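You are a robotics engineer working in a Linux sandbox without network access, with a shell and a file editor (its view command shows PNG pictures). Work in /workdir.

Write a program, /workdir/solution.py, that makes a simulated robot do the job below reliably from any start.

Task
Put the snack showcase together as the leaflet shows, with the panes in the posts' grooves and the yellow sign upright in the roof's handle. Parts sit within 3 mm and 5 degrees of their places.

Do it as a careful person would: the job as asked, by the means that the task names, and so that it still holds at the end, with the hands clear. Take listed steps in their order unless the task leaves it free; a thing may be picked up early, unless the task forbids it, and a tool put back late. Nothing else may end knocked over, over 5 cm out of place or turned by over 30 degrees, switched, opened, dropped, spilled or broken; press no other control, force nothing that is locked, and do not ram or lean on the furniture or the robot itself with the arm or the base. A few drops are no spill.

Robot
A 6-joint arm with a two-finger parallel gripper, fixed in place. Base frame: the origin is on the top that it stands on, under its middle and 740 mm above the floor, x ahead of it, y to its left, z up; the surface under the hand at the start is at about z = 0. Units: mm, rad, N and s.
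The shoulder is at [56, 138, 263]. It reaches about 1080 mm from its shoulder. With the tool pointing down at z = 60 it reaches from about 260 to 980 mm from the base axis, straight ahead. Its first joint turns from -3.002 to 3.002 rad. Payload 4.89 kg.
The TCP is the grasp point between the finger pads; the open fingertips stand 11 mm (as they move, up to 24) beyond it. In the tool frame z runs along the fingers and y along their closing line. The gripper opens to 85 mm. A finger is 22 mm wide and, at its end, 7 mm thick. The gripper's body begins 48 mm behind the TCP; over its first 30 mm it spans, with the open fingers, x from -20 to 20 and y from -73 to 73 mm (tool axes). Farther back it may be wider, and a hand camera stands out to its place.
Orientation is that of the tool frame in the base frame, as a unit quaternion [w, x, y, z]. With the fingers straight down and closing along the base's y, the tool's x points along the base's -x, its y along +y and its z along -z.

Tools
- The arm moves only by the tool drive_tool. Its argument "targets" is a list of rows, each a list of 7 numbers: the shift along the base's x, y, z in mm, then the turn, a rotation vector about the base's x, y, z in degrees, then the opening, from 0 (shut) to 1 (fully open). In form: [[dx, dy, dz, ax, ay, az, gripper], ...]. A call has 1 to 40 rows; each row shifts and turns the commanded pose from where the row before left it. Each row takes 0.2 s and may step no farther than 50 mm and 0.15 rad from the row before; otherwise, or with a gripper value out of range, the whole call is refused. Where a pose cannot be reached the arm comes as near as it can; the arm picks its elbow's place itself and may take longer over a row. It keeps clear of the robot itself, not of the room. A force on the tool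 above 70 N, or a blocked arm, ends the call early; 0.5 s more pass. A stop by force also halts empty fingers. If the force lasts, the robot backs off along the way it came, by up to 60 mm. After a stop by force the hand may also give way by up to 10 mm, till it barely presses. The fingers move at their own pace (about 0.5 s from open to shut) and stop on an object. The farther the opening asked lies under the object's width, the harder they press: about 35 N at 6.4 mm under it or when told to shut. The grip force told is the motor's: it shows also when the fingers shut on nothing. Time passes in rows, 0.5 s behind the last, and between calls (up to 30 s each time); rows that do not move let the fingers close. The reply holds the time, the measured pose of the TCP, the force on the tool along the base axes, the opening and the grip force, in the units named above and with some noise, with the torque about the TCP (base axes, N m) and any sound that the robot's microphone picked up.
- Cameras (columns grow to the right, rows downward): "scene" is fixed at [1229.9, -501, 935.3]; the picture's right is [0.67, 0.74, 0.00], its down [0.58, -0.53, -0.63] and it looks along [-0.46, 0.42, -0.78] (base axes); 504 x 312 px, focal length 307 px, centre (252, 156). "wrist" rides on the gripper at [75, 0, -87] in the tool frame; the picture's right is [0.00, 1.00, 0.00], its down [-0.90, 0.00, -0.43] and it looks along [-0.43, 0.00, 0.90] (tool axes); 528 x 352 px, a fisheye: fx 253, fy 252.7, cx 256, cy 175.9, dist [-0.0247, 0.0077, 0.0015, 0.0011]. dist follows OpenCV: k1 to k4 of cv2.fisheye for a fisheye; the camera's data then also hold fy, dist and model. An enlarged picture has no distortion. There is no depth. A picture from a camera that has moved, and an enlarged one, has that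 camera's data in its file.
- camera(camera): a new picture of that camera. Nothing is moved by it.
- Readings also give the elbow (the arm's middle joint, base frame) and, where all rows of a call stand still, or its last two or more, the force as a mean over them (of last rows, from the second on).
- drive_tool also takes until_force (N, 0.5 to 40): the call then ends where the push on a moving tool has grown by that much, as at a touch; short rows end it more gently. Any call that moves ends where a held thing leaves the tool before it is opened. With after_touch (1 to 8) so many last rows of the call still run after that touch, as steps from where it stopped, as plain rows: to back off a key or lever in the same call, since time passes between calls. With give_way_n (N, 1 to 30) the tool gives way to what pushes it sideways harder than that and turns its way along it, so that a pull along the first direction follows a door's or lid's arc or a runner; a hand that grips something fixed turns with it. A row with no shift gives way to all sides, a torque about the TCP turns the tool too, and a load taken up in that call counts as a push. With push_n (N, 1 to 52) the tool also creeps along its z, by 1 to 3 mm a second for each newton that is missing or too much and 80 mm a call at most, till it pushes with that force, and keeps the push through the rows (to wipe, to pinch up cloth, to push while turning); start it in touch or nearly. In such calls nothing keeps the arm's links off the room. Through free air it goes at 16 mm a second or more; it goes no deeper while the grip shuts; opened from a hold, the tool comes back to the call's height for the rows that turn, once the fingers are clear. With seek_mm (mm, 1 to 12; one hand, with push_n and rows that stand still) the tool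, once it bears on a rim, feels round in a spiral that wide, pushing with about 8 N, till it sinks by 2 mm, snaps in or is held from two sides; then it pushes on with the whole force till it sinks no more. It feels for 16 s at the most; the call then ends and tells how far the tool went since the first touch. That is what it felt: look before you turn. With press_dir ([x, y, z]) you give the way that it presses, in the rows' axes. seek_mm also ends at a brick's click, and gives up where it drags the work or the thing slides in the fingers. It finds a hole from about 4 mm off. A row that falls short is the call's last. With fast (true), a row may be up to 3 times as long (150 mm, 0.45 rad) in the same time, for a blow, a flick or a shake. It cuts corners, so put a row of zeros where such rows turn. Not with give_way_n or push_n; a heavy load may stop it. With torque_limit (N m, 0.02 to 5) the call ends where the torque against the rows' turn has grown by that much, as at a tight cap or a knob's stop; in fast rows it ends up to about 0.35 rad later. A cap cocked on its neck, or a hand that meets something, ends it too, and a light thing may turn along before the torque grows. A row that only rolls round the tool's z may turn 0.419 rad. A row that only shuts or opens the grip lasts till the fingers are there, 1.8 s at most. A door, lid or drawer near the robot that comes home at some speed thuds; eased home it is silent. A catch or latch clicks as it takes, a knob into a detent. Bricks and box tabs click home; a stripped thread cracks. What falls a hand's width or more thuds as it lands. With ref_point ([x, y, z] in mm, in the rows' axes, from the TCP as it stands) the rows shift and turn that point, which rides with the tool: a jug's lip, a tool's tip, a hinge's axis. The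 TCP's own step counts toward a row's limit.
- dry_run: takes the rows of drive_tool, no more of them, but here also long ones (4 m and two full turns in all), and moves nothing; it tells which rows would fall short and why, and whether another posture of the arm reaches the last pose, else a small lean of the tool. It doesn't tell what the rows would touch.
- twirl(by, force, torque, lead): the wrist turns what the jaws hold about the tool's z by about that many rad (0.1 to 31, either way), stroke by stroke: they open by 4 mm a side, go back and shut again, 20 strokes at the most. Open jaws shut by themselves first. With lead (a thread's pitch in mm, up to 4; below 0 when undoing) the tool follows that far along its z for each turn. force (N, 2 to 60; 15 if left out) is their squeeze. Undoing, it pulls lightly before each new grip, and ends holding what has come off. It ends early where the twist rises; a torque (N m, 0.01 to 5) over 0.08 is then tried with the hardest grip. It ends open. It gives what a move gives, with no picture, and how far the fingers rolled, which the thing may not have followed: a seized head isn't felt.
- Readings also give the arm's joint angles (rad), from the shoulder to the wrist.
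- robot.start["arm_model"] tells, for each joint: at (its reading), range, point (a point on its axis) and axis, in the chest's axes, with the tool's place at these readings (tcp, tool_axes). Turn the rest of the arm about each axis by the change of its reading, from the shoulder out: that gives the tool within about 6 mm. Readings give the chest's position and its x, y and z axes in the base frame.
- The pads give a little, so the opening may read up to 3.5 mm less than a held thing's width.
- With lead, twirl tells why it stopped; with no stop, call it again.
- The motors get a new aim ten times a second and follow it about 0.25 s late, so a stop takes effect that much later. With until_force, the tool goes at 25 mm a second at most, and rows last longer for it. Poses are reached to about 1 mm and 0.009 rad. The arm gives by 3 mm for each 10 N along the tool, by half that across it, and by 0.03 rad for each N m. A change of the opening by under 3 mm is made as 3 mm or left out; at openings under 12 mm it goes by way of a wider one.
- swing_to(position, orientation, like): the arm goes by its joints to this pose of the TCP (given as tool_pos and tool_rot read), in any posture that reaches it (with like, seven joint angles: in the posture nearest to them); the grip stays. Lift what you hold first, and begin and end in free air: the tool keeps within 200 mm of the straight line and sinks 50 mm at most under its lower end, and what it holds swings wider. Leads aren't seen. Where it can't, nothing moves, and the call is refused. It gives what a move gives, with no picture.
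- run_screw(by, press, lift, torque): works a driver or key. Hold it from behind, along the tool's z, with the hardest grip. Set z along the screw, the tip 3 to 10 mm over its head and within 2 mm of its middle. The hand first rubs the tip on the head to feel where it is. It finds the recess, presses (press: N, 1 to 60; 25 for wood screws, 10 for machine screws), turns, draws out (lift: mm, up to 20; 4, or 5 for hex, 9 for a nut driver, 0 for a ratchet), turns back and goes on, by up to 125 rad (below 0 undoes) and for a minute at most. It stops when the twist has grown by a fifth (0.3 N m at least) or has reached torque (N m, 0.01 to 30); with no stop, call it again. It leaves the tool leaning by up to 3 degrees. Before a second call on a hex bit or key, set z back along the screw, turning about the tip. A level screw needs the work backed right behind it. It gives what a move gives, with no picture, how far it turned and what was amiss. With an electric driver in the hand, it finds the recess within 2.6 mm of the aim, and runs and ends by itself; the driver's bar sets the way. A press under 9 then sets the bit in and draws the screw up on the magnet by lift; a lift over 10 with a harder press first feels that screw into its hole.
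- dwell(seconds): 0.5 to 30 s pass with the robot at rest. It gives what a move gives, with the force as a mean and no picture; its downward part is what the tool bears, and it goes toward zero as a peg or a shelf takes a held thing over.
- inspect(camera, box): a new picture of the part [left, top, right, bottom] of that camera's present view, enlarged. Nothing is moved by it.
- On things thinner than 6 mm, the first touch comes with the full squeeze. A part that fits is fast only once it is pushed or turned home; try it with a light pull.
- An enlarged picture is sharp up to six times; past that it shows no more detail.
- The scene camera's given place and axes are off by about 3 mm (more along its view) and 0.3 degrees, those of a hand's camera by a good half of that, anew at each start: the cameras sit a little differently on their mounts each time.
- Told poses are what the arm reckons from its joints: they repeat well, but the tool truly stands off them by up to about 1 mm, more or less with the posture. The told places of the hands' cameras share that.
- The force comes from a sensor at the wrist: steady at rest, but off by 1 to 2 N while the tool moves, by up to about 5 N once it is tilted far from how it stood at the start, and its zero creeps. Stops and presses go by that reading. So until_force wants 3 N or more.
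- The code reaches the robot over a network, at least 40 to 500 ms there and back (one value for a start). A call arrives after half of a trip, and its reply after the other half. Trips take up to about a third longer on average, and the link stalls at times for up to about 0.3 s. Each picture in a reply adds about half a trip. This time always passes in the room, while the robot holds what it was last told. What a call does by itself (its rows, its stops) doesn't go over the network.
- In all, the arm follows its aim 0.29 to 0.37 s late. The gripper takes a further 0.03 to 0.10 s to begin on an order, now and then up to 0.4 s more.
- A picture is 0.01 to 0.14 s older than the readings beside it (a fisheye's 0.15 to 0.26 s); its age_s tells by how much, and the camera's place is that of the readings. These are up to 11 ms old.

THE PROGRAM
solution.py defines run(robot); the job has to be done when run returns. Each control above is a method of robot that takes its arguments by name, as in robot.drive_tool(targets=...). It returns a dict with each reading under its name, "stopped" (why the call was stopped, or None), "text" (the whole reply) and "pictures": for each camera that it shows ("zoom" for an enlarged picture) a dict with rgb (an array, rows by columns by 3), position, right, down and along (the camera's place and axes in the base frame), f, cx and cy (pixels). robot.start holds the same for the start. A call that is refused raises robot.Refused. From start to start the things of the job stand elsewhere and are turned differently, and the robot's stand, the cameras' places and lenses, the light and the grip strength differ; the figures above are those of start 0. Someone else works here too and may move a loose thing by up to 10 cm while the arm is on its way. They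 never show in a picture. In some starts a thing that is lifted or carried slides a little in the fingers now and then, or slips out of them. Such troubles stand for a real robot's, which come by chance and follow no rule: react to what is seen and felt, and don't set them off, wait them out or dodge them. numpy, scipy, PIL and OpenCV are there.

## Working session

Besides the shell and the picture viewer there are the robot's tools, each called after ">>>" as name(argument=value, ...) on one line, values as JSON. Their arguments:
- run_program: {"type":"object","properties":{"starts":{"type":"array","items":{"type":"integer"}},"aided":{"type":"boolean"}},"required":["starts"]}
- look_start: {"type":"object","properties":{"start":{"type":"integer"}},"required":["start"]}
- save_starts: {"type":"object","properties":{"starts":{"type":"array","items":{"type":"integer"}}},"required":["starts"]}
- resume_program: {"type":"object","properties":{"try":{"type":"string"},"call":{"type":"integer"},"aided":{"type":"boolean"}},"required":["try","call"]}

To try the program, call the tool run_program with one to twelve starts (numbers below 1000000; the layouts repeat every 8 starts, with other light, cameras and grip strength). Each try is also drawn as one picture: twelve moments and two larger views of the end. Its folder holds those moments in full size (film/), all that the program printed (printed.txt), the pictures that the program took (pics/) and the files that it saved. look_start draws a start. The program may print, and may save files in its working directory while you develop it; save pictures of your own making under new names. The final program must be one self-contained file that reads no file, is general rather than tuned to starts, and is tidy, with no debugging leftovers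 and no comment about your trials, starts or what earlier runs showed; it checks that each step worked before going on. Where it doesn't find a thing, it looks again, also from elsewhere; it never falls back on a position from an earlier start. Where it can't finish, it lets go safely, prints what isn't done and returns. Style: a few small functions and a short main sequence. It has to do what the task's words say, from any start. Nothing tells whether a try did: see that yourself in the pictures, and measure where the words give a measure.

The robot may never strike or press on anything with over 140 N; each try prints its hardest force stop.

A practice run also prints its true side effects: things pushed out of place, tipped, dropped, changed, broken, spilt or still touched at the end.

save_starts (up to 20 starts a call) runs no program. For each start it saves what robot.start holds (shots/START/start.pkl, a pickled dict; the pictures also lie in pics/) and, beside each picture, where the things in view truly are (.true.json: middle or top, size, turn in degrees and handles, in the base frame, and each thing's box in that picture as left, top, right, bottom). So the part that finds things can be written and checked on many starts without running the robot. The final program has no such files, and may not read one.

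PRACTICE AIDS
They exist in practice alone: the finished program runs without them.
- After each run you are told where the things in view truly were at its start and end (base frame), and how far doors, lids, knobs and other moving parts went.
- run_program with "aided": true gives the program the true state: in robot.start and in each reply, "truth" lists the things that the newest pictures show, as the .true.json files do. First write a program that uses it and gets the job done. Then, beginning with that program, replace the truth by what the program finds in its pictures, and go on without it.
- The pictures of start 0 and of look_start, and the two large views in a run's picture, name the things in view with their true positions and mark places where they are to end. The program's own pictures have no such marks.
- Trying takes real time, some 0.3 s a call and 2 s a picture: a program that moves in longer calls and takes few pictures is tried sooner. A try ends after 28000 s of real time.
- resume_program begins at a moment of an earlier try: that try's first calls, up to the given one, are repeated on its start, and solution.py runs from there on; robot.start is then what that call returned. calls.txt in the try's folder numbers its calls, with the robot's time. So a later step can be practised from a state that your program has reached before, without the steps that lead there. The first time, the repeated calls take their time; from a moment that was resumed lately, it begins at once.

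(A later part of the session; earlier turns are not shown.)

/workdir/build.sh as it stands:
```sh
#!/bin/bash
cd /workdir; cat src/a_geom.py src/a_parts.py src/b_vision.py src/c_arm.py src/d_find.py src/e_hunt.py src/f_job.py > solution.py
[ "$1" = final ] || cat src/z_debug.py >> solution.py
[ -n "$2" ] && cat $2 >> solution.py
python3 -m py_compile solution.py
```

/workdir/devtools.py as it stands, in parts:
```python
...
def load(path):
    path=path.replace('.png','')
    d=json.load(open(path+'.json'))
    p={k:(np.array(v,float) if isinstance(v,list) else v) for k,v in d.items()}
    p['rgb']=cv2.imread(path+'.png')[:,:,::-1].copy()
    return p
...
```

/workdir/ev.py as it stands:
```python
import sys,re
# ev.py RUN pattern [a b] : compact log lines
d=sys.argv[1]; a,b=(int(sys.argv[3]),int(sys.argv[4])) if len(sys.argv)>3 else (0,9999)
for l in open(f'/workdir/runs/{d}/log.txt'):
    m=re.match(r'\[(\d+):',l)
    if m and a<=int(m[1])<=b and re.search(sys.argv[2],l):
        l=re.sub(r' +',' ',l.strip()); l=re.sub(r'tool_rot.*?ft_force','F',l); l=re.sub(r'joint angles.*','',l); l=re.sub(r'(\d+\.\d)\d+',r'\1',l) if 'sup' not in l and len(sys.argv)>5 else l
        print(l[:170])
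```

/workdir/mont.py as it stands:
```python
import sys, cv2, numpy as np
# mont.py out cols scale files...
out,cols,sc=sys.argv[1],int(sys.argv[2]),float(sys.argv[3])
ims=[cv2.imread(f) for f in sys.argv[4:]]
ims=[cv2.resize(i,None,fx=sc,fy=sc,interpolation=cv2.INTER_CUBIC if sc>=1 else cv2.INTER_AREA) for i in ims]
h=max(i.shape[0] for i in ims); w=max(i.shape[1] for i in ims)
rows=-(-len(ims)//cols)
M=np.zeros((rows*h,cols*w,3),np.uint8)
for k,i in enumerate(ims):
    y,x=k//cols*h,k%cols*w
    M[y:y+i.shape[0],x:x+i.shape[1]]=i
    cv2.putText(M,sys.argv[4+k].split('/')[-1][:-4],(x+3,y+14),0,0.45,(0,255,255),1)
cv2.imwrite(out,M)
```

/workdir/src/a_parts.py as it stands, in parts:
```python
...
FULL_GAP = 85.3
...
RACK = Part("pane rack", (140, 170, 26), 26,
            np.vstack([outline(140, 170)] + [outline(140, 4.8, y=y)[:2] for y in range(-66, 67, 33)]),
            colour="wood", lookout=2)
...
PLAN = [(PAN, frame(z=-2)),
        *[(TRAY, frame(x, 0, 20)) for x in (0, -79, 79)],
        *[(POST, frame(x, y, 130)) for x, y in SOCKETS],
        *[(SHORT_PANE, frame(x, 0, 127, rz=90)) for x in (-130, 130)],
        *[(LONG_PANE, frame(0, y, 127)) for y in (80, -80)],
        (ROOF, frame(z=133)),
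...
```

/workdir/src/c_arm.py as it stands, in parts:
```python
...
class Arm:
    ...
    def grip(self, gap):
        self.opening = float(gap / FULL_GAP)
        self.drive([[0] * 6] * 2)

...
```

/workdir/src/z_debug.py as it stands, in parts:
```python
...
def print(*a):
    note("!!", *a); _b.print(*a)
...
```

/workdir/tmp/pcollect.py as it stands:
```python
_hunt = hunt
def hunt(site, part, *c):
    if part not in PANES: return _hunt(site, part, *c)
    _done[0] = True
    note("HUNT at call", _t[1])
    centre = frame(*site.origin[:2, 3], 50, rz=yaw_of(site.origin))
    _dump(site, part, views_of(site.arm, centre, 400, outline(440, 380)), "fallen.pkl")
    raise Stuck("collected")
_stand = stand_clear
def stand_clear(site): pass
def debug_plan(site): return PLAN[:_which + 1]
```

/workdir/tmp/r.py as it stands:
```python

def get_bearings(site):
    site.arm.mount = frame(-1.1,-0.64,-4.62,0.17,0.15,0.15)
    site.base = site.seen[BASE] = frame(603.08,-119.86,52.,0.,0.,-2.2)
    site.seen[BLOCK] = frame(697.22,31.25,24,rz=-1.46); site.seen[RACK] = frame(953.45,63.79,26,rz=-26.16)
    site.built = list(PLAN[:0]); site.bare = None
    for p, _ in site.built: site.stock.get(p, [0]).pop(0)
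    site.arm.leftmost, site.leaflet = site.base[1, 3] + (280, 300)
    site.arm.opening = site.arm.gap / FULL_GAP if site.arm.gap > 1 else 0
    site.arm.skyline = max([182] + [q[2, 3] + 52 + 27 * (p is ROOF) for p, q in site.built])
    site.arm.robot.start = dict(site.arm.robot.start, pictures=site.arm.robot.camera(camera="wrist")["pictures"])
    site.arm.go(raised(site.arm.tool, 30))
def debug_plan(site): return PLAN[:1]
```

>>> run_program(starts=[0,1,2,3,4,5,6,7,8,9,10,11], aided=true)

```text
start 0: the program ran to its end; ended at 815 s after 480 calls; force stops 0; side effects: none; picture: runs/033_start0/film.png
truly, at the start (base frame, mm): showcase base middle [602.0, -119.0, 29.0], turned -2.0 degrees; water pan middle [397.0, 60.0, 14.0], turned 1.0 degrees; snack tray middle [831.0, -202.0, 10.0], turned 0.0 degrees; snack tray middle [925.0, -163.0, 10.0], turned 3.0 degrees; snack tray middle [1075.0, -170.0, 10.0], turned -12.0 degrees; corner post middle [606.0, 34.0, 84.0], turned -1.0 degrees; corner post middle [666.0, 33.0, 84.0], turned -1.0 degrees; corner post middle [726.0, 31.0, 84.0], turned -1.0 degrees; corner post middle [786.0, 30.0, 84.0], turned -1.0 degrees; short pane middle [939.0, 37.0, 70.0], turned -26.0 degrees; short pane middle [953.0, 67.0, 70.0], turned -26.0 degrees; long pane middle [968.0, 96.0, 70.0], turned -26.0 degrees; long pane middle [982.0, 126.0, 70.0], turned -26.0 degrees; showcase roof middle [271.0, -141.0, 20.0], turned -6.0 degrees; snack sign middle [923.0, 6.0, 36.0], turned -26.0 degrees; post block middle [696.0, 32.0, 12.0], turned -1.0 degrees
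truly, at the end (base frame, mm): showcase base middle [602.0, -119.0, 29.0], turned -2.0 degrees; snack tray middle [603.0, -119.0, 62.0], turned -2.0 degrees; snack tray middle [524.0, -116.0, 62.0], turned -2.0 degrees; snack tray middle [683.0, -122.0, 62.0], turned -2.0 degrees; corner post middle [475.0, -35.0, 102.0], turned -2.0 degrees; corner post middle [735.0, -43.0, 102.0], turned -2.0 degrees; corner post middle [469.0, -194.0, 102.0], turned -2.0 degrees; corner post middle [729.0, -204.0, 102.0], turned -2.0 degrees; short pane middle [473.0, -114.0, 116.0], turned 88.0 degrees; short pane middle [732.0, -123.0, 116.0], turned 88.0 degrees; long pane middle [966.0, 92.0, 70.0], turned -26.0 degrees; long pane middle [983.0, 126.0, 70.0], turned -26.0 degrees; showcase roof middle [271.0, -141.0, 20.0], turned -6.0 degrees; snack sign middle [924.0, 6.0, 36.0], turned -26.0 degrees; post block middle [696.0, 32.0, 12.0], turned -2.0 degrees; pane stand middle [953.0, 65.0, 13.0], turned -26.0 degrees
short pane: it slipped out of the fingers
short pane: it slipped out of the fingers
short pane: it slipped out of the fingers
short pane: it slipped out of the fingers
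the showcase is together

start 1: the program ran to its end; ended at 931 s after 545 calls; force stops 0; side effects: none; picture: runs/033_start1/film.png
truly, at the start (base frame, mm): showcase base middle [599.0, -116.0, 29.0], turned 2.0 degrees; water pan middle [268.0, -2.0, 14.0], turned 15.0 degrees; snack tray middle [811.0, -232.0, 10.0], turned 6.0 degrees; snack tray middle [917.0, -243.0, 10.0], turned -5.0 degrees; snack tray middle [1079.0, -191.0, 10.0], turned 19.0 degrees; corner post middle [475.0, 49.0, 84.0], turned 1.0 degrees; corner post middle [535.0, 50.0, 84.0], turned 1.0 degrees; corner post middle [595.0, 51.0, 84.0], turned 1.0 degrees; corner post middle [655.0, 53.0, 84.0], turned 1.0 degrees; short pane middle [890.0, -72.0, 70.0], turned -3.0 degrees; short pane middle [892.0, -39.0, 70.0], turned -3.0 degrees; long pane middle [894.0, -6.0, 70.0], turned -3.0 degrees; long pane middle [896.0, 27.0, 70.0], turned -3.0 degrees; showcase roof middle [261.0, -189.0, 20.0], turned 2.0 degrees; snack sign middle [888.0, -107.0, 36.0], turned -3.0 degrees; leaflet middle [376.0, 244.0, 133.0], turned -2.0 degrees
truly, at the end (base frame, mm): showcase base middle [599.0, -116.0, 29.0], turned 2.0 degrees; snack tray middle [600.0, -116.0, 62.0], turned 1.0 degrees; snack tray middle [521.0, -118.0, 62.0], turned 1.0 degrees; snack tray middle [679.0, -113.0, 62.0], turned 2.0 degrees; corner post middle [467.0, -40.0, 102.0], turned 2.0 degrees; corner post middle [727.0, -32.0, 102.0], turned 2.0 degrees; corner post middle [472.0, -200.0, 102.0], turned 1.0 degrees; corner post middle [732.0, -192.0, 102.0], turned 2.0 degrees; short pane middle [469.0, -119.0, 116.0], turned 91.0 degrees; short pane middle [729.0, -111.0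, 116.0], turned 92.0 degrees; long pane middle [597.0, -36.0, 116.0], turned 2.0 degrees; long pane middle [889.0, 23.0, 69.0], turned -3.0 degrees; showcase roof middle [261.0, -189.0, 20.0], turned 2.0 degrees; snack sign middle [888.0, -106.0, 36.0], turned -3.0 degrees; pane stand middle [892.0, -40.0, 13.0], turned -3.0 degrees
water pan: it is no longer where it was
long pane: it slipped out of the fingers
long pane: it slipped out of the fingers
long pane: it slipped out of the fingers
long pane: it slipped out of the fingers
collected; not done: long pane, roof, sign

start 2: the program ran to its end; ended at 845 s after 538 calls; force stops 0; side effects: none; picture: runs/033_start2/film.png
truly, at the start (base frame, mm): showcase base middle [600.0, -129.0, 29.0], turned 9.0 degrees; water pan middle [262.0, -13.0, 14.0], turned 1.0 degrees; snack tray middle [827.0, -242.0, 10.0], turned 0.0 degrees; snack tray middle [931.0, -235.0, 10.0], turned 1.0 degrees; snack tray middle [1066.0, -224.0, 10.0], turned -11.0 degrees; corner post middle [541.0, 53.0, 84.0], turned -4.0 degrees; corner post middle [601.0, 49.0, 84.0], turned -4.0 degrees; corner post middle [661.0, 45.0, 84.0], turned -4.0 degrees; corner post middle [721.0, 42.0, 84.0], turned -4.0 degrees; short pane middle [958.0, -55.0, 70.0], turned -9.0 degrees; short pane middle [963.0, -22.0, 70.0], turned -9.0 degrees; long pane middle [968.0, 11.0, 70.0], turned -9.0 degrees; long pane middle [973.0, 43.0, 70.0], turned -9.0 degrees; showcase roof middle [271.0, -184.0, 20.0], turned 2.0 degrees; snack sign middle [953.0, -89.0, 36.0], turned -9.0 degrees; leaflet middle [318.0, 222.0, 133.0], turned -6.0 degrees
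truly, at the end (base frame, mm): showcase base middle [600.0, -129.0, 29.0], turned 9.0 degrees; snack tray middle [600.0, -129.0, 62.0], turned 9.0 degrees; snack tray middle [523.0, -142.0, 62.0], turned 9.0 degrees; snack tray middle [679.0, -116.0, 62.0], turned 9.0 degrees; corner post middle [459.0, -71.0, 102.0], turned 9.0 degrees; corner post middle [715.0, -29.0, 102.0], turned 9.0 degrees; corner post middle [484.0, -229.0, 102.0], turned 9.0 degrees; corner post middle [741.0, -187.0, 102.0], turned 9.0 degrees; short pane middle [472.0, -151.0, 116.0], turned 99.0 degrees; short pane middle [728.0, -107.0, 116.0], turned 99.0 degrees; long pane middle [968.0, 7.0, 70.0], turned -8.0 degrees; long pane middle [973.0, 42.0, 70.0], turned -8.0 degrees; showcase roof middle [271.0, -184.0, 20.0], turned 2.0 degrees; snack sign middle [954.0, -88.0, 36.0], turned -8.0 degrees; pane stand middle [963.0, -23.0, 13.0], turned -8.0 degrees; post block middle [631.0, 47.0, 12.0], turned -4.0 degrees
water pan: it slipped out of the fingers
short pane: it slipped out of the fingers
short pane: it slipped out of the fingers
short pane: it slipped out of the fingers
short pane: it slipped out of the fingers
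the showcase is together

start 3: the program ran to its end; ended at 832 s after 460 calls; force stops 0; side effects: none; picture: runs/033_start3/film.png
truly, at the start (base frame, mm): showcase base middle [613.0, -68.0, 29.0], turned 0.0 degrees; water pan middle [319.0, 50.0, 14.0], turned 6.0 degrees; snack tray middle [816.0, -170.0, 10.0], turned 1.0 degrees; snack tray middle [916.0, -184.0, 10.0], turned -4.0 degrees; snack tray middle [1031.0, -201.0, 10.0], turned -8.0 degrees; corner post middle [578.0, 91.0, 84.0], turned 1.0 degrees; corner post middle [638.0, 93.0, 84.0], turned 1.0 degrees; corner post middle [698.0, 94.0, 84.0], turned 1.0 degrees; corner post middle [758.0, 95.0, 84.0], turned 1.0 degrees; short pane middle [943.0, 21.0, 70.0], turned -31.0 degrees; short pane middle [959.0, 49.0, 70.0], turned -31.0 degrees; long pane middle [976.0, 78.0, 70.0], turned -31.0 degrees; long pane middle [993.0, 106.0, 70.0], turned -31.0 degrees; showcase roof middle [254.0, -162.0, 20.0], turned 0.0 degrees; snack sign middle [925.0, -9.0, 36.0], turned -31.0 degrees; post block middle [668.0, 93.0, 12.0], turned 1.0 degrees
truly, at the end (base frame, mm): showcase base middle [613.0, -68.0, 29.0], turned 0.0 degrees; snack tray middle [612.0, -68.0, 62.0], turned -1.0 degrees; snack tray middle [534.0, -67.0, 62.0], turned -1.0 degrees; snack tray middle [691.0, -69.0, 62.0], turned 180.0 degrees; corner post middle [483.0, 13.0, 102.0], turned 0.0 degrees; corner post middle [743.0, 11.0, 102.0], turned 0.0 degrees; corner post middle [482.0, -147.0, 102.0], turned 0.0 degrees; corner post middle [742.0, -148.0, 102.0], turned 0.0 degrees; short pane middle [482.0, -67.0, 116.0], turned 89.0 degrees; short pane middle [743.0, -69.0,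 116.0], turned 90.0 degrees; long pane middle [974.0, 75.0, 70.0], turned -31.0 degrees; long pane middle [991.0, 103.0, 70.0], turned -31.0 degrees; showcase roof middle [254.0, -162.0, 20.0], turned 0.0 degrees; snack sign middle [924.0, -10.0, 36.0], turned -31.0 degrees; pane stand middle [958.0, 47.0, 13.0], turned -31.0 degrees; post block middle [668.0, 93.0, 12.0], turned 1.0 degrees
short pane: it slipped out of the fingers
short pane: it slipped out of the fingers
short pane: it slipped out of the fingers
short pane: it slipped out of the fingers
the showcase is together

start 4: the program ran to its end; ended at 716 s after 403 calls; force stops 0; side effects: none; picture: runs/033_start4/film.png
truly, at the start (base frame, mm): showcase base middle [592.0, -176.0, 29.0], turned -9.0 degrees; water pan middle [298.0, -34.0, 14.0], turned -6.0 degrees; snack tray middle [816.0, -262.0, 10.0], turned -5.0 degrees; snack tray middle [915.0, -306.0, 10.0], turned 1.0 degrees; snack tray middle [1040.0, -283.0, 10.0], turned 22.0 degrees; corner post middle [576.0, 28.0, 84.0], turned -3.0 degrees; corner post middle [636.0, 25.0, 84.0], turned -3.0 degrees; corner post middle [696.0, 21.0, 84.0], turned -3.0 degrees; corner post middle [756.0, 18.0, 84.0], turned -3.0 degrees; short pane middle [917.0, -45.0, 70.0], turned -19.0 degrees; short pane middle [927.0, -14.0, 70.0], turned -19.0 degrees; long pane middle [938.0, 18.0, 70.0], turned -19.0 degrees; long pane middle [948.0, 49.0, 70.0], turned -19.0 degrees; showcase roof middle [254.0, -238.0, 20.0], turned 6.0 degrees; snack sign middle [906.0, -78.0, 36.0], turned -19.0 degrees; post block middle [666.0, 23.0, 12.0], turned -3.0 degrees
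truly, at the end (base frame, mm): showcase base middle [592.0, -176.0, 29.0], turned -9.0 degrees; water pan middle [591.0, -176.0, 36.0], turned -9.0 degrees; snack tray middle [593.0, -176.0, 62.0], turned -9.0 degrees; snack tray middle [515.0, -164.0, 62.0], turned -9.0 degrees; snack tray middle [671.0, -188.0, 62.0], turned -8.0 degrees; corner post middle [476.0, -78.0, 102.0], turned -9.0 degrees; corner post middle [733.0, -117.0, 102.0], turned -9.0 degrees; corner post middle [452.0, -236.0, 102.0], turned -9.0 degrees; corner post middle [709.0, -275.0, 102.0], turned -9.0 degrees; short pane middle [913.0, -48.0, 70.0], turned -18.0 degrees; short pane middle [927.0, -16.0, 70.0], turned -18.0 degrees; long pane middle [938.0, 18.0, 70.0], turned -19.0 degrees; long pane middle [948.0, 49.0, 70.0], turned -19.0 degrees; showcase roof middle [254.0, -238.0, 20.0], turned 6.0 degrees; snack sign middle [906.0, -78.0, 36.0], turned -19.0 degrees; pane stand middle [927.0, -15.0, 13.0], turned -18.0 degrees
short pane: it slipped out of the fingers
short pane: the fingers met something
short pane: it slipped out of the fingers
collected; not done: short pane, short pane, long pane, long pane, roof, sign

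start 5: the program ran to its end; ended at 1085 s after 691 calls; force stops 0; side effects: none; picture: runs/033_start5/film.png
truly, at the start (base frame, mm): showcase base middle [605.0, -151.0, 29.0], turned 4.0 degrees; water pan middle [283.0, -17.0, 14.0], turned 0.0 degrees; snack tray middle [822.0, -222.0, 10.0], turned -9.0 degrees; snack tray middle [926.0, -222.0, 10.0], turned 1.0 degrees; snack tray middle [1054.0, -192.0, 10.0], turned -1.0 degrees; corner post middle [450.0, 43.0, 84.0], turned -12.0 degrees; corner post middle [508.0, 30.0, 84.0], turned -12.0 degrees; corner post middle [567.0, 18.0, 84.0], turned -12.0 degrees; corner post middle [626.0, 6.0, 84.0], turned -12.0 degrees; short pane middle [937.0, -17.0, 70.0], turned 14.0 degrees; short pane middle [929.0, 15.0, 70.0], turned 14.0 degrees; long pane middle [921.0, 47.0, 70.0], turned 14.0 degrees; long pane middle [914.0, 79.0, 70.0], turned 14.0 degrees; showcase roof middle [243.0, -205.0, 20.0], turned 4.0 degrees; snack sign middle [945.0, -51.0, 36.0], turned 14.0 degrees
truly, at the end (base frame, mm): showcase base middle [605.0, -151.0, 29.0], turned 4.0 degrees; snack tray middle [607.0, -151.0, 62.0], turned 4.0 degrees; snack tray middle [528.0, -157.0, 62.0], turned 4.0 degrees; snack tray middle [686.0, -145.0, 62.0], turned 4.0 degrees; corner post middle [470.0, -81.0, 102.0], turned 4.0 degrees; corner post middle [729.0, -62.0, 102.0], turned 4.0 degrees; corner post middle [482.0, -241.0, 102.0], turned 4.0 degrees; corner post middle [741.0, -221.0, 102.0], turned 4.0 degrees; short pane middle [940.0, -15.0, 69.0], turned 14.0 degrees; short pane middle [938.0, 11.0, 69.0], turned 14.0 degrees; long pane middle [926.0, 48.0, 70.0], turned 14.0 degrees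; long pane middle [918.0, 80.0, 70.0], turned 14.0 degrees; showcase roof middle [243.0, -205.0, 20.0], turned 4.0 degrees; snack sign middle [950.0, -50.0, 36.0], turned 14.0 degrees; pane stand middle [934.0, 14.0, 13.0], turned 14.0 degrees; post block middle [538.0, 24.0, 12.0], turned -12.0 degrees
short pane: it slipped out of the fingers
short pane: it slipped out of the fingers
short pane: the fingers met something
short pane: the fingers met something
short pane: the fingers met something
short pane: the fingers met something
short pane: the fingers met something
short pane: the fingers met something
short pane: the fingers met something
short pane: the fingers met something
short pane: the fingers met something
short pane: the fingers met something
short pane: the fingers met something
short pane: the fingers met something
the short pane does not go in; not done: short pane, short pane, long pane, long pane, roof, sign

start 6: the program ran to its end; ended at 761 s after 421 calls; force stops 0; side effects: none; picture: runs/033_start6/film.png
truly, at the start (base frame, mm): showcase base middle [604.0, -165.0, 29.0], turned 4.0 degrees; water pan middle [295.0, -12.0, 14.0], turned 19.0 degrees; snack tray middle [819.0, -289.0, 10.0], turned 6.0 degrees; snack tray middle [927.0, -295.0, 10.0], turned -6.0 degrees; snack tray middle [1055.0, -252.0, 10.0], turned -13.0 degrees; corner post middle [446.0, -16.0, 84.0], turned 7.0 degrees; corner post middle [506.0, -9.0, 84.0], turned 7.0 degrees; corner post middle [565.0, -2.0, 84.0], turned 7.0 degrees; corner post middle [625.0, 5.0, 84.0], turned 7.0 degrees; short pane middle [860.0, -37.0, 70.0], turned -25.0 degrees; short pane middle [874.0, -7.0, 70.0], turned -25.0 degrees; long pane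 middle [888.0, 23.0, 70.0], turned -25.0 degrees; long pane middle [901.0, 53.0, 70.0], turned -25.0 degrees; showcase roof middle [283.0, -220.0, 20.0], turned 0.0 degrees; snack sign middle [846.0, -69.0, 36.0], turned -25.0 degrees
truly, at the end (base frame, mm): showcase base middle [604.0, -165.0, 29.0], turned 4.0 degrees; snack tray middle [605.0, -165.0, 62.0], turned 4.0 degrees; snack tray middle [527.0, -172.0, 62.0], turned 4.0 degrees; snack tray middle [683.0, -158.0, 62.0], turned 4.0 degrees; corner post middle [469.0, -95.0, 102.0], turned 4.0 degrees; corner post middle [728.0, -76.0, 102.0], turned 4.0 degrees; corner post middle [480.0, -254.0, 102.0], turned 4.0 degrees; corner post middle [740.0, -235.0, 102.0], turned 5.0 degrees; short pane middle [474.0, -175.0, 116.0], turned 94.0 degrees; short pane middle [733.0, -156.0, 116.0], turned 94.0 degrees; long pane middle [933.0, -42.0, 28.0], turned -26.0 degrees; long pane middle [901.0, 51.0, 69.0], turned -25.0 degrees; showcase roof middle [283.0, -220.0, 20.0], turned 0.0 degrees; snack sign middle [844.0, -73.0, 36.0], turned -25.0 degrees; pane stand middle [872.0, -11.0, 13.0], turned -25.0 degrees
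long pane: it slipped out of the fingers
collected; not done: long pane, long pane, roof, sign

start 7: the program ran to its end; ended at 1040 s after 504 calls; force stops 0; side effects: none; picture: runs/033_start7/film.png
truly, at the start (base frame, mm): showcase base middle [596.0, -165.0, 29.0], turned -9.0 degrees; water pan middle [247.0, -17.0, 14.0], turned -21.0 degrees; snack tray middle [822.0, -174.0, 10.0], turned -2.0 degrees; snack tray middle [920.0, -222.0, 10.0], turned 6.0 degrees; snack tray middle [1079.0, -201.0, 10.0], turned 12.0 degrees; corner post middle [522.0, 20.0, 84.0], turned 8.0 degrees; corner post middle [582.0, 28.0, 84.0], turned 8.0 degrees; corner post middle [641.0, 36.0, 84.0], turned 8.0 degrees; corner post middle [701.0, 45.0, 84.0], turned 8.0 degrees; short pane middle [913.0, 29.0, 70.0], turned 35.0 degrees; short pane middle [894.0, 56.0, 70.0], turned 35.0 degrees; long pane middle [875.0, 83.0, 70.0], turned 35.0 degrees; long pane middle [856.0, 110.0, 70.0], turned 35.0 degrees; showcase roof middle [266.0, -212.0, 20.0], turned 1.0 degrees; snack sign middle [933.0, 0.0, 36.0], turned 35.0 degrees; post block middle [611.0, 32.0, 12.0], turned 8.0 degrees
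truly, at the end (base frame, mm): showcase base middle [596.0, -165.0, 29.0], turned -9.0 degrees; water pan middle [594.0, -165.0, 36.0], turned -9.0 degrees; snack tray middle [596.0, -166.0, 62.0], turned -9.0 degrees; snack tray middle [519.0, -152.0, 62.0], turned -10.0 degrees; snack tray middle [674.0, -178.0, 62.0], turned -9.0 degrees; corner post middle [480.0, -65.0, 102.0], turned -9.0 degrees; corner post middle [737.0, -106.0, 102.0], turned -9.0 degrees; corner post middle [454.0, -223.0, 102.0], turned -9.0 degrees; corner post middle [711.0, -264.0, 102.0], turned -9.0 degrees; short pane middle [468.0, -145.0, 116.0], turned 81.0 degrees; short pane middle [724.0, -185.0, 116.0], turned 81.0 degrees; long pane middle [609.0, -86.0, 116.0], turned -9.0 degrees; long pane middle [856.0, 109.0, 70.0], turned 35.0 degrees; showcase roof middle [266.0, -212.0, 20.0], turned 1.0 degrees; snack sign middle [933.0, 0.0, 36.0], turned 35.0 degrees; post block middle [612.0, 32.0, 12.0], turned 8.0 degrees
long pane: it slipped out of the fingers
long pane: it slipped out of the fingers
long pane: it slipped out of the fingers
long pane: it slipped out of the fingers
the showcase is together

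start 8: the program ran to its end; ended at 856 s after 490 calls; force stops 0; side effects: none; picture: runs/033_start8/film.png
truly, at the start (base frame, mm): showcase base middle [602.0, -119.0, 29.0], turned -2.0 degrees; water pan middle [397.0, 60.0, 14.0], turned 1.0 degrees; snack tray middle [831.0, -202.0, 10.0], turned 0.0 degrees; snack tray middle [925.0, -163.0, 10.0], turned 3.0 degrees; snack tray middle [1075.0, -170.0, 10.0], turned -12.0 degrees; corner post middle [606.0, 34.0, 84.0], turned -1.0 degrees; corner post middle [666.0, 33.0, 84.0], turned -1.0 degrees; corner post middle [726.0, 31.0, 84.0], turned -1.0 degrees; corner post middle [786.0, 30.0, 84.0], turned -1.0 degrees; short pane middle [939.0, 37.0, 70.0], turned -26.0 degrees; short pane middle [953.0, 67.0, 70.0], turned -26.0 degrees; long pane middle [968.0, 96.0, 70.0], turned -26.0 degrees; long pane middle [982.0, 126.0, 70.0], turned -26.0 degrees; showcase roof middle [271.0, -141.0, 20.0], turned -6.0 degrees; snack sign middle [923.0, 6.0, 36.0], turned -26.0 degrees
truly, at the end (base frame, mm): showcase base middle [602.0, -119.0, 29.0], turned -2.0 degrees; snack tray middle [603.0, -119.0, 62.0], turned -2.0 degrees; snack tray middle [523.0, -116.0, 62.0], turned -3.0 degrees; snack tray middle [682.0, -122.0, 62.0], turned -3.0 degrees; corner post middle [475.0, -35.0, 102.0], turned -2.0 degrees; corner post middle [735.0, -45.0, 102.0], turned -2.0 degrees; corner post middle [469.0, -195.0, 102.0], turned -2.0 degrees; corner post middle [729.0, -204.0, 102.0], turned -2.0 degrees; short pane middle [472.0, -115.0, 116.0], turned 88.0 degrees; short pane middle [732.0, -125.0, 116.0], turned 88.0 degrees; long pane middle [967.0, 94.0, 70.0],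 turned -26.0 degrees; long pane middle [983.0, 127.0, 70.0], turned -26.0 degrees; showcase roof middle [271.0, -141.0, 20.0], turned -6.0 degrees; snack sign middle [923.0, 6.0, 36.0], turned -26.0 degrees; post block middle [696.0, 32.0, 12.0], turned -2.0 degrees; pane stand middle [952.0, 65.0, 13.0], turned -26.0 degrees
short pane: it slipped out of the fingers
short pane: it slipped out of the fingers
short pane: it slipped out of the fingers
short pane: it slipped out of the fingers
the showcase is together

start 9: the program ran to its end; ended at 601 s after 395 calls; force stops 0; side effects: none; picture: runs/033_start9/film.png
truly, at the start (base frame, mm): showcase base middle [599.0, -116.0, 29.0], turned 2.0 degrees; water pan middle [268.0, -2.0, 14.0], turned 15.0 degrees; snack tray middle [811.0, -232.0, 10.0], turned 6.0 degrees; snack tray middle [917.0, -243.0, 10.0], turned -5.0 degrees; snack tray middle [1079.0, -191.0, 10.0], turned 19.0 degrees; corner post middle [475.0, 49.0, 84.0], turned 1.0 degrees; corner post middle [535.0, 50.0, 84.0], turned 1.0 degrees; corner post middle [595.0, 51.0, 84.0], turned 1.0 degrees; corner post middle [655.0, 53.0, 84.0], turned 1.0 degrees; short pane middle [890.0, -72.0, 70.0], turned -3.0 degrees; short pane middle [892.0, -39.0, 70.0], turned -3.0 degrees; long pane middle [894.0, -6.0, 70.0], turned -3.0 degrees; long pane middle [896.0, 27.0, 70.0], turned -3.0 degrees; showcase roof middle [261.0, -189.0, 20.0], turned 2.0 degrees; snack sign middle [888.0, -107.0, 36.0], turned -3.0 degrees; post block middle [565.0, 51.0, 12.0], turned 1.0 degrees
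truly, at the end (base frame, mm): showcase base middle [599.0, -116.0, 29.0], turned 2.0 degrees; snack tray middle [600.0, -116.0, 62.0], turned 2.0 degrees; snack tray middle [521.0, -119.0, 62.0], turned 2.0 degrees; snack tray middle [680.0, -114.0, 62.0], turned 2.0 degrees; corner post middle [467.0, -40.0, 102.0], turned 1.0 degrees; corner post middle [727.0, -32.0, 102.0], turned 2.0 degrees; corner post middle [472.0, -200.0, 102.0], turned 2.0 degrees; corner post middle [732.0, -192.0, 102.0], turned 2.0 degrees; short pane middle [896.0, -77.0, 70.0], turned -3.0 degrees; short pane middle [892.0, -41.0, 70.0], turned -3.0 degrees; long pane middle [894.0, -8.0, 70.0], turned -3.0 degrees; long pane middle [896.0, 25.0, 70.0], turned -3.0 degrees; showcase roof middle [261.0, -189.0, 20.0], turned 2.0 degrees; snack sign middle [888.0, -107.0, 36.0], turned -3.0 degrees; pane stand middle [892.0, -41.0, 13.0], turned -3.0 degrees
short pane: it slipped out of the fingers
short pane: it slipped out of the fingers
collected; not done: short pane, short pane, long pane, long pane, roof, sign

start 10: the program ran to its end; ended at 659 s after 410 calls; force stops 0; side effects: none; picture: runs/033_start10/film.png
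truly, at the start (base frame, mm): showcase base middle [600.0, -129.0, 29.0], turned 9.0 degrees; water pan middle [262.0, -13.0, 14.0], turned 1.0 degrees; snack tray middle [827.0, -242.0, 10.0], turned 0.0 degrees; snack tray middle [932.0, -235.0, 10.0], turned 1.0 degrees; snack tray middle [1067.0, -223.0, 10.0], turned -11.0 degrees; corner post middle [541.0, 53.0, 84.0], turned -4.0 degrees; corner post middle [601.0, 49.0, 84.0], turned -4.0 degrees; corner post middle [661.0, 46.0, 84.0], turned -4.0 degrees; corner post middle [721.0, 42.0, 84.0], turned -4.0 degrees; short pane middle [958.0, -54.0, 70.0], turned -9.0 degrees; short pane middle [963.0, -22.0, 70.0], turned -9.0 degrees; long pane middle [968.0, 11.0, 70.0], turned -9.0 degrees; long pane middle [973.0, 44.0, 70.0], turned -9.0 degrees; showcase roof middle [271.0, -183.0, 20.0], turned 2.0 degrees; snack sign middle [953.0, -89.0, 36.0], turned -9.0 degrees; post block middle [631.0, 47.0, 12.0], turned -4.0 degrees
truly, at the end (base frame, mm): showcase base middle [600.0, -129.0, 29.0], turned 9.0 degrees; water pan middle [601.0, -128.0, 36.0], turned 9.0 degrees; snack tray middle [600.0, -129.0, 62.0], turned 9.0 degrees; snack tray middle [522.0, -142.0, 62.0], turned 10.0 degrees; snack tray middle [679.0, -116.0, 62.0], turned 9.0 degrees; corner post middle [459.0, -71.0, 102.0], turned 10.0 degrees; corner post middle [716.0, -29.0, 102.0], turned 9.0 degrees; corner post middle [485.0, -229.0, 102.0], turned 9.0 degrees; corner post middle [741.0, -187.0, 102.0], turned 9.0 degrees; short pane middle [472.0, -149.0, 116.0], turned 99.0 degrees; short pane middle [729.0, -107.0, 116.0], turned 99.0 degrees; long pane middle [1019.0, -2.0, 69.0], turned -9.0 degrees; long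 pane middle [973.0, 44.0, 70.0], turned -9.0 degrees; showcase roof middle [271.0, -183.0, 20.0], turned 2.0 degrees; snack sign middle [953.0, -89.0, 36.0], turned -9.0 degrees; pane stand middle [963.0, -24.0, 13.0], turned -9.0 degrees
long pane: it slipped out of the fingers
collected; not done: long pane, long pane, roof, sign

start 11: the program ran to its end; ended at 1177 s after 641 calls; force stops 0; side effects: none; picture: runs/033_start11/film.png
truly, at the start (base frame, mm): showcase base middle [613.0, -68.0, 29.0], turned 0.0 degrees; water pan middle [319.0, 50.0, 14.0], turned 6.0 degrees; snack tray middle [816.0, -170.0, 10.0], turned 1.0 degrees; snack tray middle [916.0, -184.0, 10.0], turned -4.0 degrees; snack tray middle [1031.0, -201.0, 10.0], turned -8.0 degrees; corner post middle [578.0, 91.0, 84.0], turned 1.0 degrees; corner post middle [638.0, 93.0, 84.0], turned 1.0 degrees; corner post middle [698.0, 94.0, 84.0], turned 1.0 degrees; corner post middle [758.0, 95.0, 84.0], turned 1.0 degrees; short pane middle [943.0, 21.0, 70.0], turned -31.0 degrees; short pane middle [959.0, 49.0, 70.0], turned -31.0 degrees; long pane middle [976.0, 78.0, 70.0], turned -31.0 degrees; long pane middle [993.0, 106.0, 70.0], turned -31.0 degrees; showcase roof middle [254.0, -162.0, 20.0], turned 0.0 degrees; snack sign middle [925.0, -9.0, 36.0], turned -31.0 degrees; post block middle [668.0, 93.0, 12.0], turned 1.0 degrees
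truly, at the end (base frame, mm): showcase base middle [613.0, -68.0, 29.0], turned 0.0 degrees; snack tray middle [613.0, -68.0, 62.0], turned 0.0 degrees; snack tray middle [534.0, -68.0, 62.0], turned -1.0 degrees; snack tray middle [692.0, -69.0, 62.0], turned 180.0 degrees; corner post middle [483.0, 13.0, 102.0], turned 0.0 degrees; corner post middle [743.0, 12.0, 102.0], turned 0.0 degrees; corner post middle [482.0, -147.0, 102.0], turned 0.0 degrees; corner post middle [742.0, -149.0, 102.0], turned 0.0 degrees; short pane middle [939.0, 25.0, 69.0], turned -31.0 degrees; short pane middle [970.0, 37.0, 69.0], turned -31.0 degrees; long pane middle [976.0, 78.0, 70.0], turned -31.0 degrees; long pane middle [993.0, 106.0, 70.0], turned -31.0 degrees; showcase roof middle [254.0, -162.0, 20.0], turned 0.0 degrees; snack sign middle [925.0, -9.0, 36.0], turned -31.0 degrees; pane stand middle [958.0, 48.0, 13.0], turned -31.0 degrees; post block middle [668.0, 93.0, 12.0], turned 1.0 degrees
short pane: it slipped out of the fingers
short pane: it slipped out of the fingers
short pane: the fingers met something
short pane: the fingers met something
short pane: the fingers met something
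short pane: the fingers met something
short pane: the fingers met something
short pane: the fingers met something
short pane: the fingers met something
short pane: the fingers met something
short pane: the fingers met something
short pane: the fingers met something
short pane: the fingers met something
short pane: the fingers met something
the short pane does not go in; not done: short pane, short pane, long pane, long pane, roof, sign
```

```bash
cd /workdir; for s in 1 4 5 9 10 11; do echo == $s; python3 ev.py 033_start$s "DROP|see .* pane|grasp .* pane|HUNT" | tail -n +1 | cut -c1-110 | head -14; done; python3 - <<'E'
import pickle,numpy as np,cv2
ims=[]
for s in (1,4,6,9,10):
    d=pickle.load(open(f'runs/033_start{s}/fallen.pkl','rb'))
    print(s,d['part'],d['built'],d['call'],[(t['name'][:1],t['centre'],t['yaw'],t.get('tilt')) for t in d['truth'] if 'pane' in t['name'] and 'stand' not in t['name'] and t['centre'][0]>800],[v[0]['rgb'].shape for v in d['views']])
    for k,v in enumerate(d['views']): cv2.imwrite(f'tmp/f{s}_{k}.png',v[0]['rgb'][:,:,::-1])
E
python3 mont.py tmp/m.png 3 1 tmp/f{4,6,10}_?.png
```

```text
== 1
[310:546] see short pane [ 0. 4.19 -0.07 -1.89 -0. 0. ] 0.98
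[310:546] grasp short pane [890.38 -69.34 132.93 -1.89 0.05 -3.26] [ 0. 0. -15. 0. 165. 0.]
[337:604] see short pane [ 0. 0.78 -0. -0.35 -0. 0. ] 0.85
[343:613] see short pane [ 0. 3.94 -0.06 -1.78 0. -0. ] 1.0
[343:613] grasp short pane [892.34 -36.6 132.94 -1.78 0.05 -3.22] [ 0. 0. -15. 0. 165. 0.]
[366:665] see short pane [ 0. 0.94 -0. -0.42 0. -0. ] 1.0
[372:674] see long pane [-0. 3.77 -0.06 -1.7 0. -0. ] 1.0
[372:674] grasp long pane [894.21 -3.63 132.94 -1.7 0.05 -3.24] [ 0. 0. -15. 0. 165. 0.]
[399:730] see long pane [-0. -0.01 -0. 0. -0. -0. ] 1.0
[404:737] see long pane [-0. 3.94 -0.06 -1.78 -0. 0. ] 1.0
[404:737] grasp long pane [896.05 29.53 132.94 -1.78 0.05 -3.25] [ 0. 0. -15. 0. 165. 0.]
[414:756] DROP 11 long pane 2
[433:777] see long pane [ 0. 6.25 -0.15 -2.82 0. -0. ] 0.23
[436:782] see long pane [-0. 3.4 -0.05 -1.53 0. -0. ] 1.0
== 4
[298:552] see short pane [-0. 4.25 -0.07 -1.92 -0. -0. ] 0.96
[298:552] grasp short pane [918.07 -41.96 132.93 -1.9 0.31 -18.66] [ 0. 0. -15. 0. 165. 0.]
[306:569] DROP 8 short pane 1
[325:594] see short pane [ 0. 9.96 -0.39 -4.5 0. 0. ] 0.31
[328:600] see short pane [-0. 1.7 -0.01 -0.77 -0. -0. ] 0.94
[328:600] grasp short pane [918.61 -40.35 132.86 -2.66 0.44 -18.66] [ 0. 0. -15. 0. 165. 0.]
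[352:637] see short pane [ 0. 9.96 -0.39 -4.5 0. -0. ] 0.25
[355:643] see short pane [-0. 1.94 -0.01 -0.88 -0. 0. ] 0.96
[355:643] grasp short pane [918.69 -40.12 132.85 -2.77 0.46 -18.66] [-30. 0. -5. 0. 158. 0.]
[365:663] DROP 8 short pane 3
[384:688] see short pane [ 0. 9.98 -0.39 -4.51 0. 0. ] 0.23
[393:701] see short pane [ 0. -7.74 -0.24 3.49 -0. -0. ] 0.58
[393:701] HUNT at call 393
== 5
[328:559] see short pane [ 0. 4.12 -0.07 -1.86 0. 0. ] 1.0
[328:559] grasp short pane [937.19 -15.41 132.93 -1.85 -0.22 13.7 ] [ 0. 0. -15. 0. 165. 0.]
[336:575] DROP 8 short pane 2
[355:598] see short pane [ 0. 8.96 -0.32 -4.05 -0. -0. ] 0.27
[358:604] see short pane [-0. 2.92 -0.03 -1.32 0. -0. ] 1.0
[358:604] grasp short pane [936.5 -12.58 132.81 -3.16 -0.38 13.7 ] [ 0. 0. -15. 0. 165. 0.]
[367:622] DROP 8 short pane 1
[386:645] see short pane [ 0. 9.49 -0.35 -4.28 -0. -0. ] 0.38
[389:650] see short pane [-0. -0.31 -0. 0.14 0. 0. ] 1.0
[389:650] grasp short pane [936.57 -12.87 132.82 -3.02 -0.36 13.7 ] [ 0. 0. -15. 0. 165. 0.]
[413:683] see short pane [-0. 9.82 -0.38 -4.43 -0. -0. ] 0.31
[416:689] see short pane [ 0. -0.15 -0. 0.07 0. 0. ] 1.0
[416:689] grasp short pane [936.53 -12.72 132.81 -3.09 -0.37 13.7 ] [-30. 0. -5. 0. 158. 0.]
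[439:722] see short pane [-0. 8.86 -0.31 -4. -0. -0. ] 0.25
== 9
[317:501] see short pane [-0. 4.5 -0.08 -2.03 -0. 0. ] 0.81
[317:501] grasp short pane [890.46 -70.51 132.92 -2.03 0.06 -3.13] [ 0. 0. -15. 0. 165. 0.]
[325:516] DROP 8 short pane 3
[344:536] see short pane [-0. 9.27 -0.34 -4.19 0. 0. ] 0.23
[347:541] see short pane [-0. 3.38 -0.04 -1.52 -0. 0. ] 0.85
[347:541] grasp short pane [890.64 -67.14 132.76 -3.55 0.1 -3.13] [ 0. 0. -15. 0. 165. 0.]
[357:559] DROP 8 short pane 3
[376:579] see short pane [-0. 9.48 -0.35 -4.28 -0. -0. ] 0.21
[385:589] see short pane [ 0. -8.58 -0.29 3.87 0. -0. ] 0.35
[385:589] HUNT at call 385
== 10
[300:476] see short pane [-0. 4.04 -0.06 -1.82 0. -0. ] 0.96
[300:476] grasp short pane [959.04 -51.99 132.94 -1.82 0.13 -8.47] [ 0. 0. -15. 0. 165. 0.]
[326:529] see short pane [-0. -0.75 -0. 0.34 -0. 0. ] 0.9
[332:538] see short pane [ 0. -4.22 -0.07 1.9 0. -0. ] 1.0
[332:538] grasp short pane [962.62 -27.74 132.93 1.9 -0.14 -8.39] [ 0. 0. -15. 0. 165. 0.]
[358:590] see short pane [ 0. -0.81 -0. 0.36 -0. 0. ] 0.94
[364:599] see long pane [-0. 3.99 -0.06 -1.8 0. -0. ] 1.0
[364:599] grasp long pane [968.92 13.07 132.94 -1.79 0.13 -8.4 ] [ 0. 0. -15. 0. 165. 0.]
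[373:616] DROP 10 long pane 3
[391:634] see long pane [-0. 9.86 -0.38 -4.45 0. 0. ] 0.21
[400:643] see long pane [ 0. -7.35 -0.21 3.32 -0. -0. ] 0.48
[400:643] HUNT at call 400
== 11
[277:539] see short pane [-0. 3.88 -0.06 -1.75 -0. -0. ] 0.98
[277:539] grasp short pane [943.85 21.88 132.94 -1.71 0.47 -30.52] [ 0. 0. -15. 0. 165. 0.]
[286:560] DROP 8 short pane 3
[305:587] see short pane [-0. -4.84 -0.09 2.18 0. 0. ] 0.29
[308:594] see short pane [-0. -0.29 -0. 0.13 -0. 0. ] 0.98
[308:594] grasp short pane [943.7 21.63 132.95 -1.58 0.43 -30.52] [ 0. 0. -15. 0. 165. 0.]
[316:614] DROP 8 short pane 2
[335:641] see short pane [-0. -4.43 -0.08 2. 0. -0. ] 0.29
[338:648] see short pane [-0. 3.18 -0.04 -1.43 0. -0. ] 1.0
[338:648] grasp short pane [945.32 24.36 132.82 -2.98 0.81 -30.51] [ 0. 0. -15. 0. 165. 0.]
[361:686] see short pane [-0. -4.3 -0.07 1.94 0. 0. ] 0.33
[364:694] see short pane [-0. 3.52 -0.05 -1.59 0. -0. ] 1.0
[364:694] grasp short pane [945.49 24.65 132.8 -3.13 0.85 -30.51] [-30. 0. -5. 0. 158. 0.]
[389:735] see short pane [ 0. -4.6 -0.08 2.07 0. 0. ] 0.33
1 long pane 11 545 [('l', [889.0, 23.0, 69.0], -3.0, 4)] [(528, 528, 3), (528, 528, 3), (528, 528, 3)]
4 short pane 8 403 [('s', [913.0, -48.0, 70.0], -18.0, 2), ('s', [927.0, -16.0, 70.0], -18.0, 0), ('l', [938.0, 18.0, 70.0], -19.0, 2), ('l', [948.0, 49.0, 70.0], -19.0, 2)] [(528, 528, 3), (528, 528, 3), (528, 528, 3)]
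6 long pane 10 421 [('l', [933.0, -42.0, 28.0], -26.0, 90), ('l', [901.0, 51.0, 69.0], -25.0, 4)] [(528, 528, 3), (528, 528, 3), (528, 528, 3)]
9 short pane 8 395 [('s', [896.0, -77.0, 70.0], -3.0, 3), ('s', [892.0, -41.0, 70.0], -3.0, 0), ('l', [894.0, -8.0, 70.0], -3.0, 0), ('l', [896.0, 25.0, 70.0], -3.0, 0)] [(528, 528, 3), (528, 528, 3), (528, 528, 3)]
10 long pane 10 410 [('l', [1019.0, -2.0, 69.0], -9.0, 4), ('l', [973.0, 44.0, 70.0], -9.0, 2)] [(528, 528, 3), (528, 528, 3), (528, 528, 3)]
```

View /workdir/tmp/m.png

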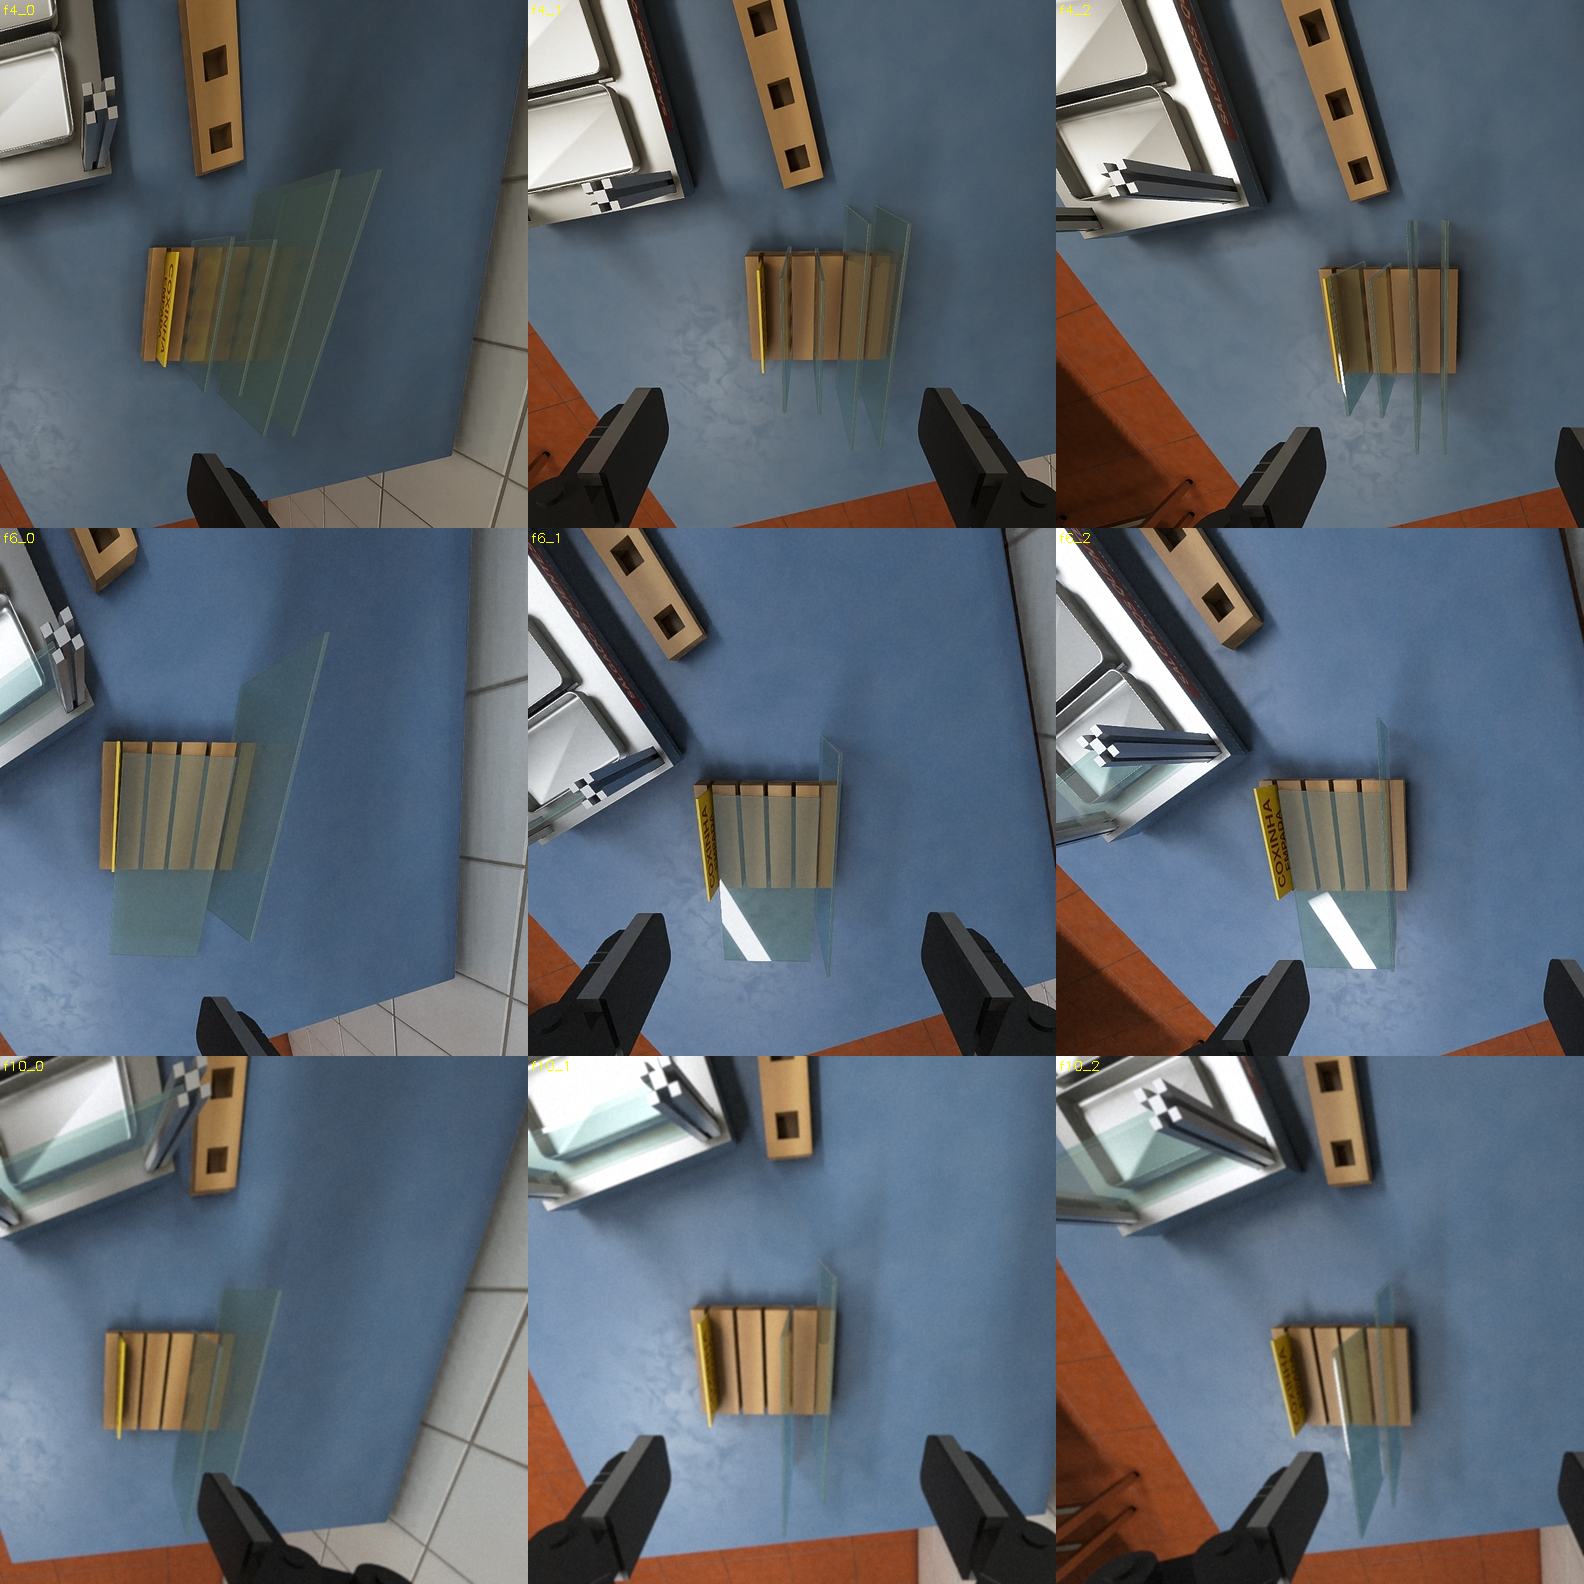

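```bash
cd /workdir; cat > tmp/pres.py <<'E'

_gb = get_bearings
def get_bearings(site):
    _gb(site)
    part = PLAN[len(site.built)][0]
    site.origin = site.seen[RACK] @ site.stock[part].pop(0)
    site.arm.left_at = site.arm.tool
    site.arm.grip(FULL_GAP)
    _keep[:] = site.origin, site.arm.left_at
_keep = []
_wh = whereabouts
def whereabouts(site, part, target):
    if _keep:
        site.origin, site.arm.left_at = _keep; _keep.clear()
        return hunt(site, part, site.origin)
    return _wh(site, part, target)
_done = [True]
def debug_plan(site): return PLAN[len(site.built):len(site.built) + 1]
E
mk(){ python3 res.py $1 $2; cat tmp/pdrop.py tmp/pcollect.py tmp/r.py tmp/pres.py > tmp/x3.py; ./build.sh dev tmp/x3.py; }; mk 032_start86 8; cat tmp/r.py
```

```text
def get_bearings(site):
    site.arm.mount = frame(-1.04,2.52,-2.38,0.02,-0.02,-0.16)
    site.base = site.seen[BASE] = frame(603.88,-165.12,52.,0.,0.,4.3)
    site.seen[BLOCK] = frame(534.78,-6.14,24,rz=6.63); site.seen[RACK] = frame(872.63,-9.72,26,rz=-24.33)
    site.built = list(PLAN[:8]); site.bare = frame(819.21,-288.42,20.,0.,0.,6.47)
    for p, _ in site.built: site.stock.get(p, [0]).pop(0)
    site.arm.leftmost, site.leaflet = site.base[1, 3] + (280, 300)
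    site.arm.opening = site.arm.gap / FULL_GAP if site.arm.gap > 1 else 0
    site.arm.skyline = max([182] + [q[2, 3] + 52 + 27 * (p is ROOF) for p, q in site.built])
    site.arm.robot.start = dict(site.arm.robot.start, pictures=site.arm.robot.camera(camera="wrist")["pictures"])
    site.arm.go(raised(site.arm.tool, 30))
```

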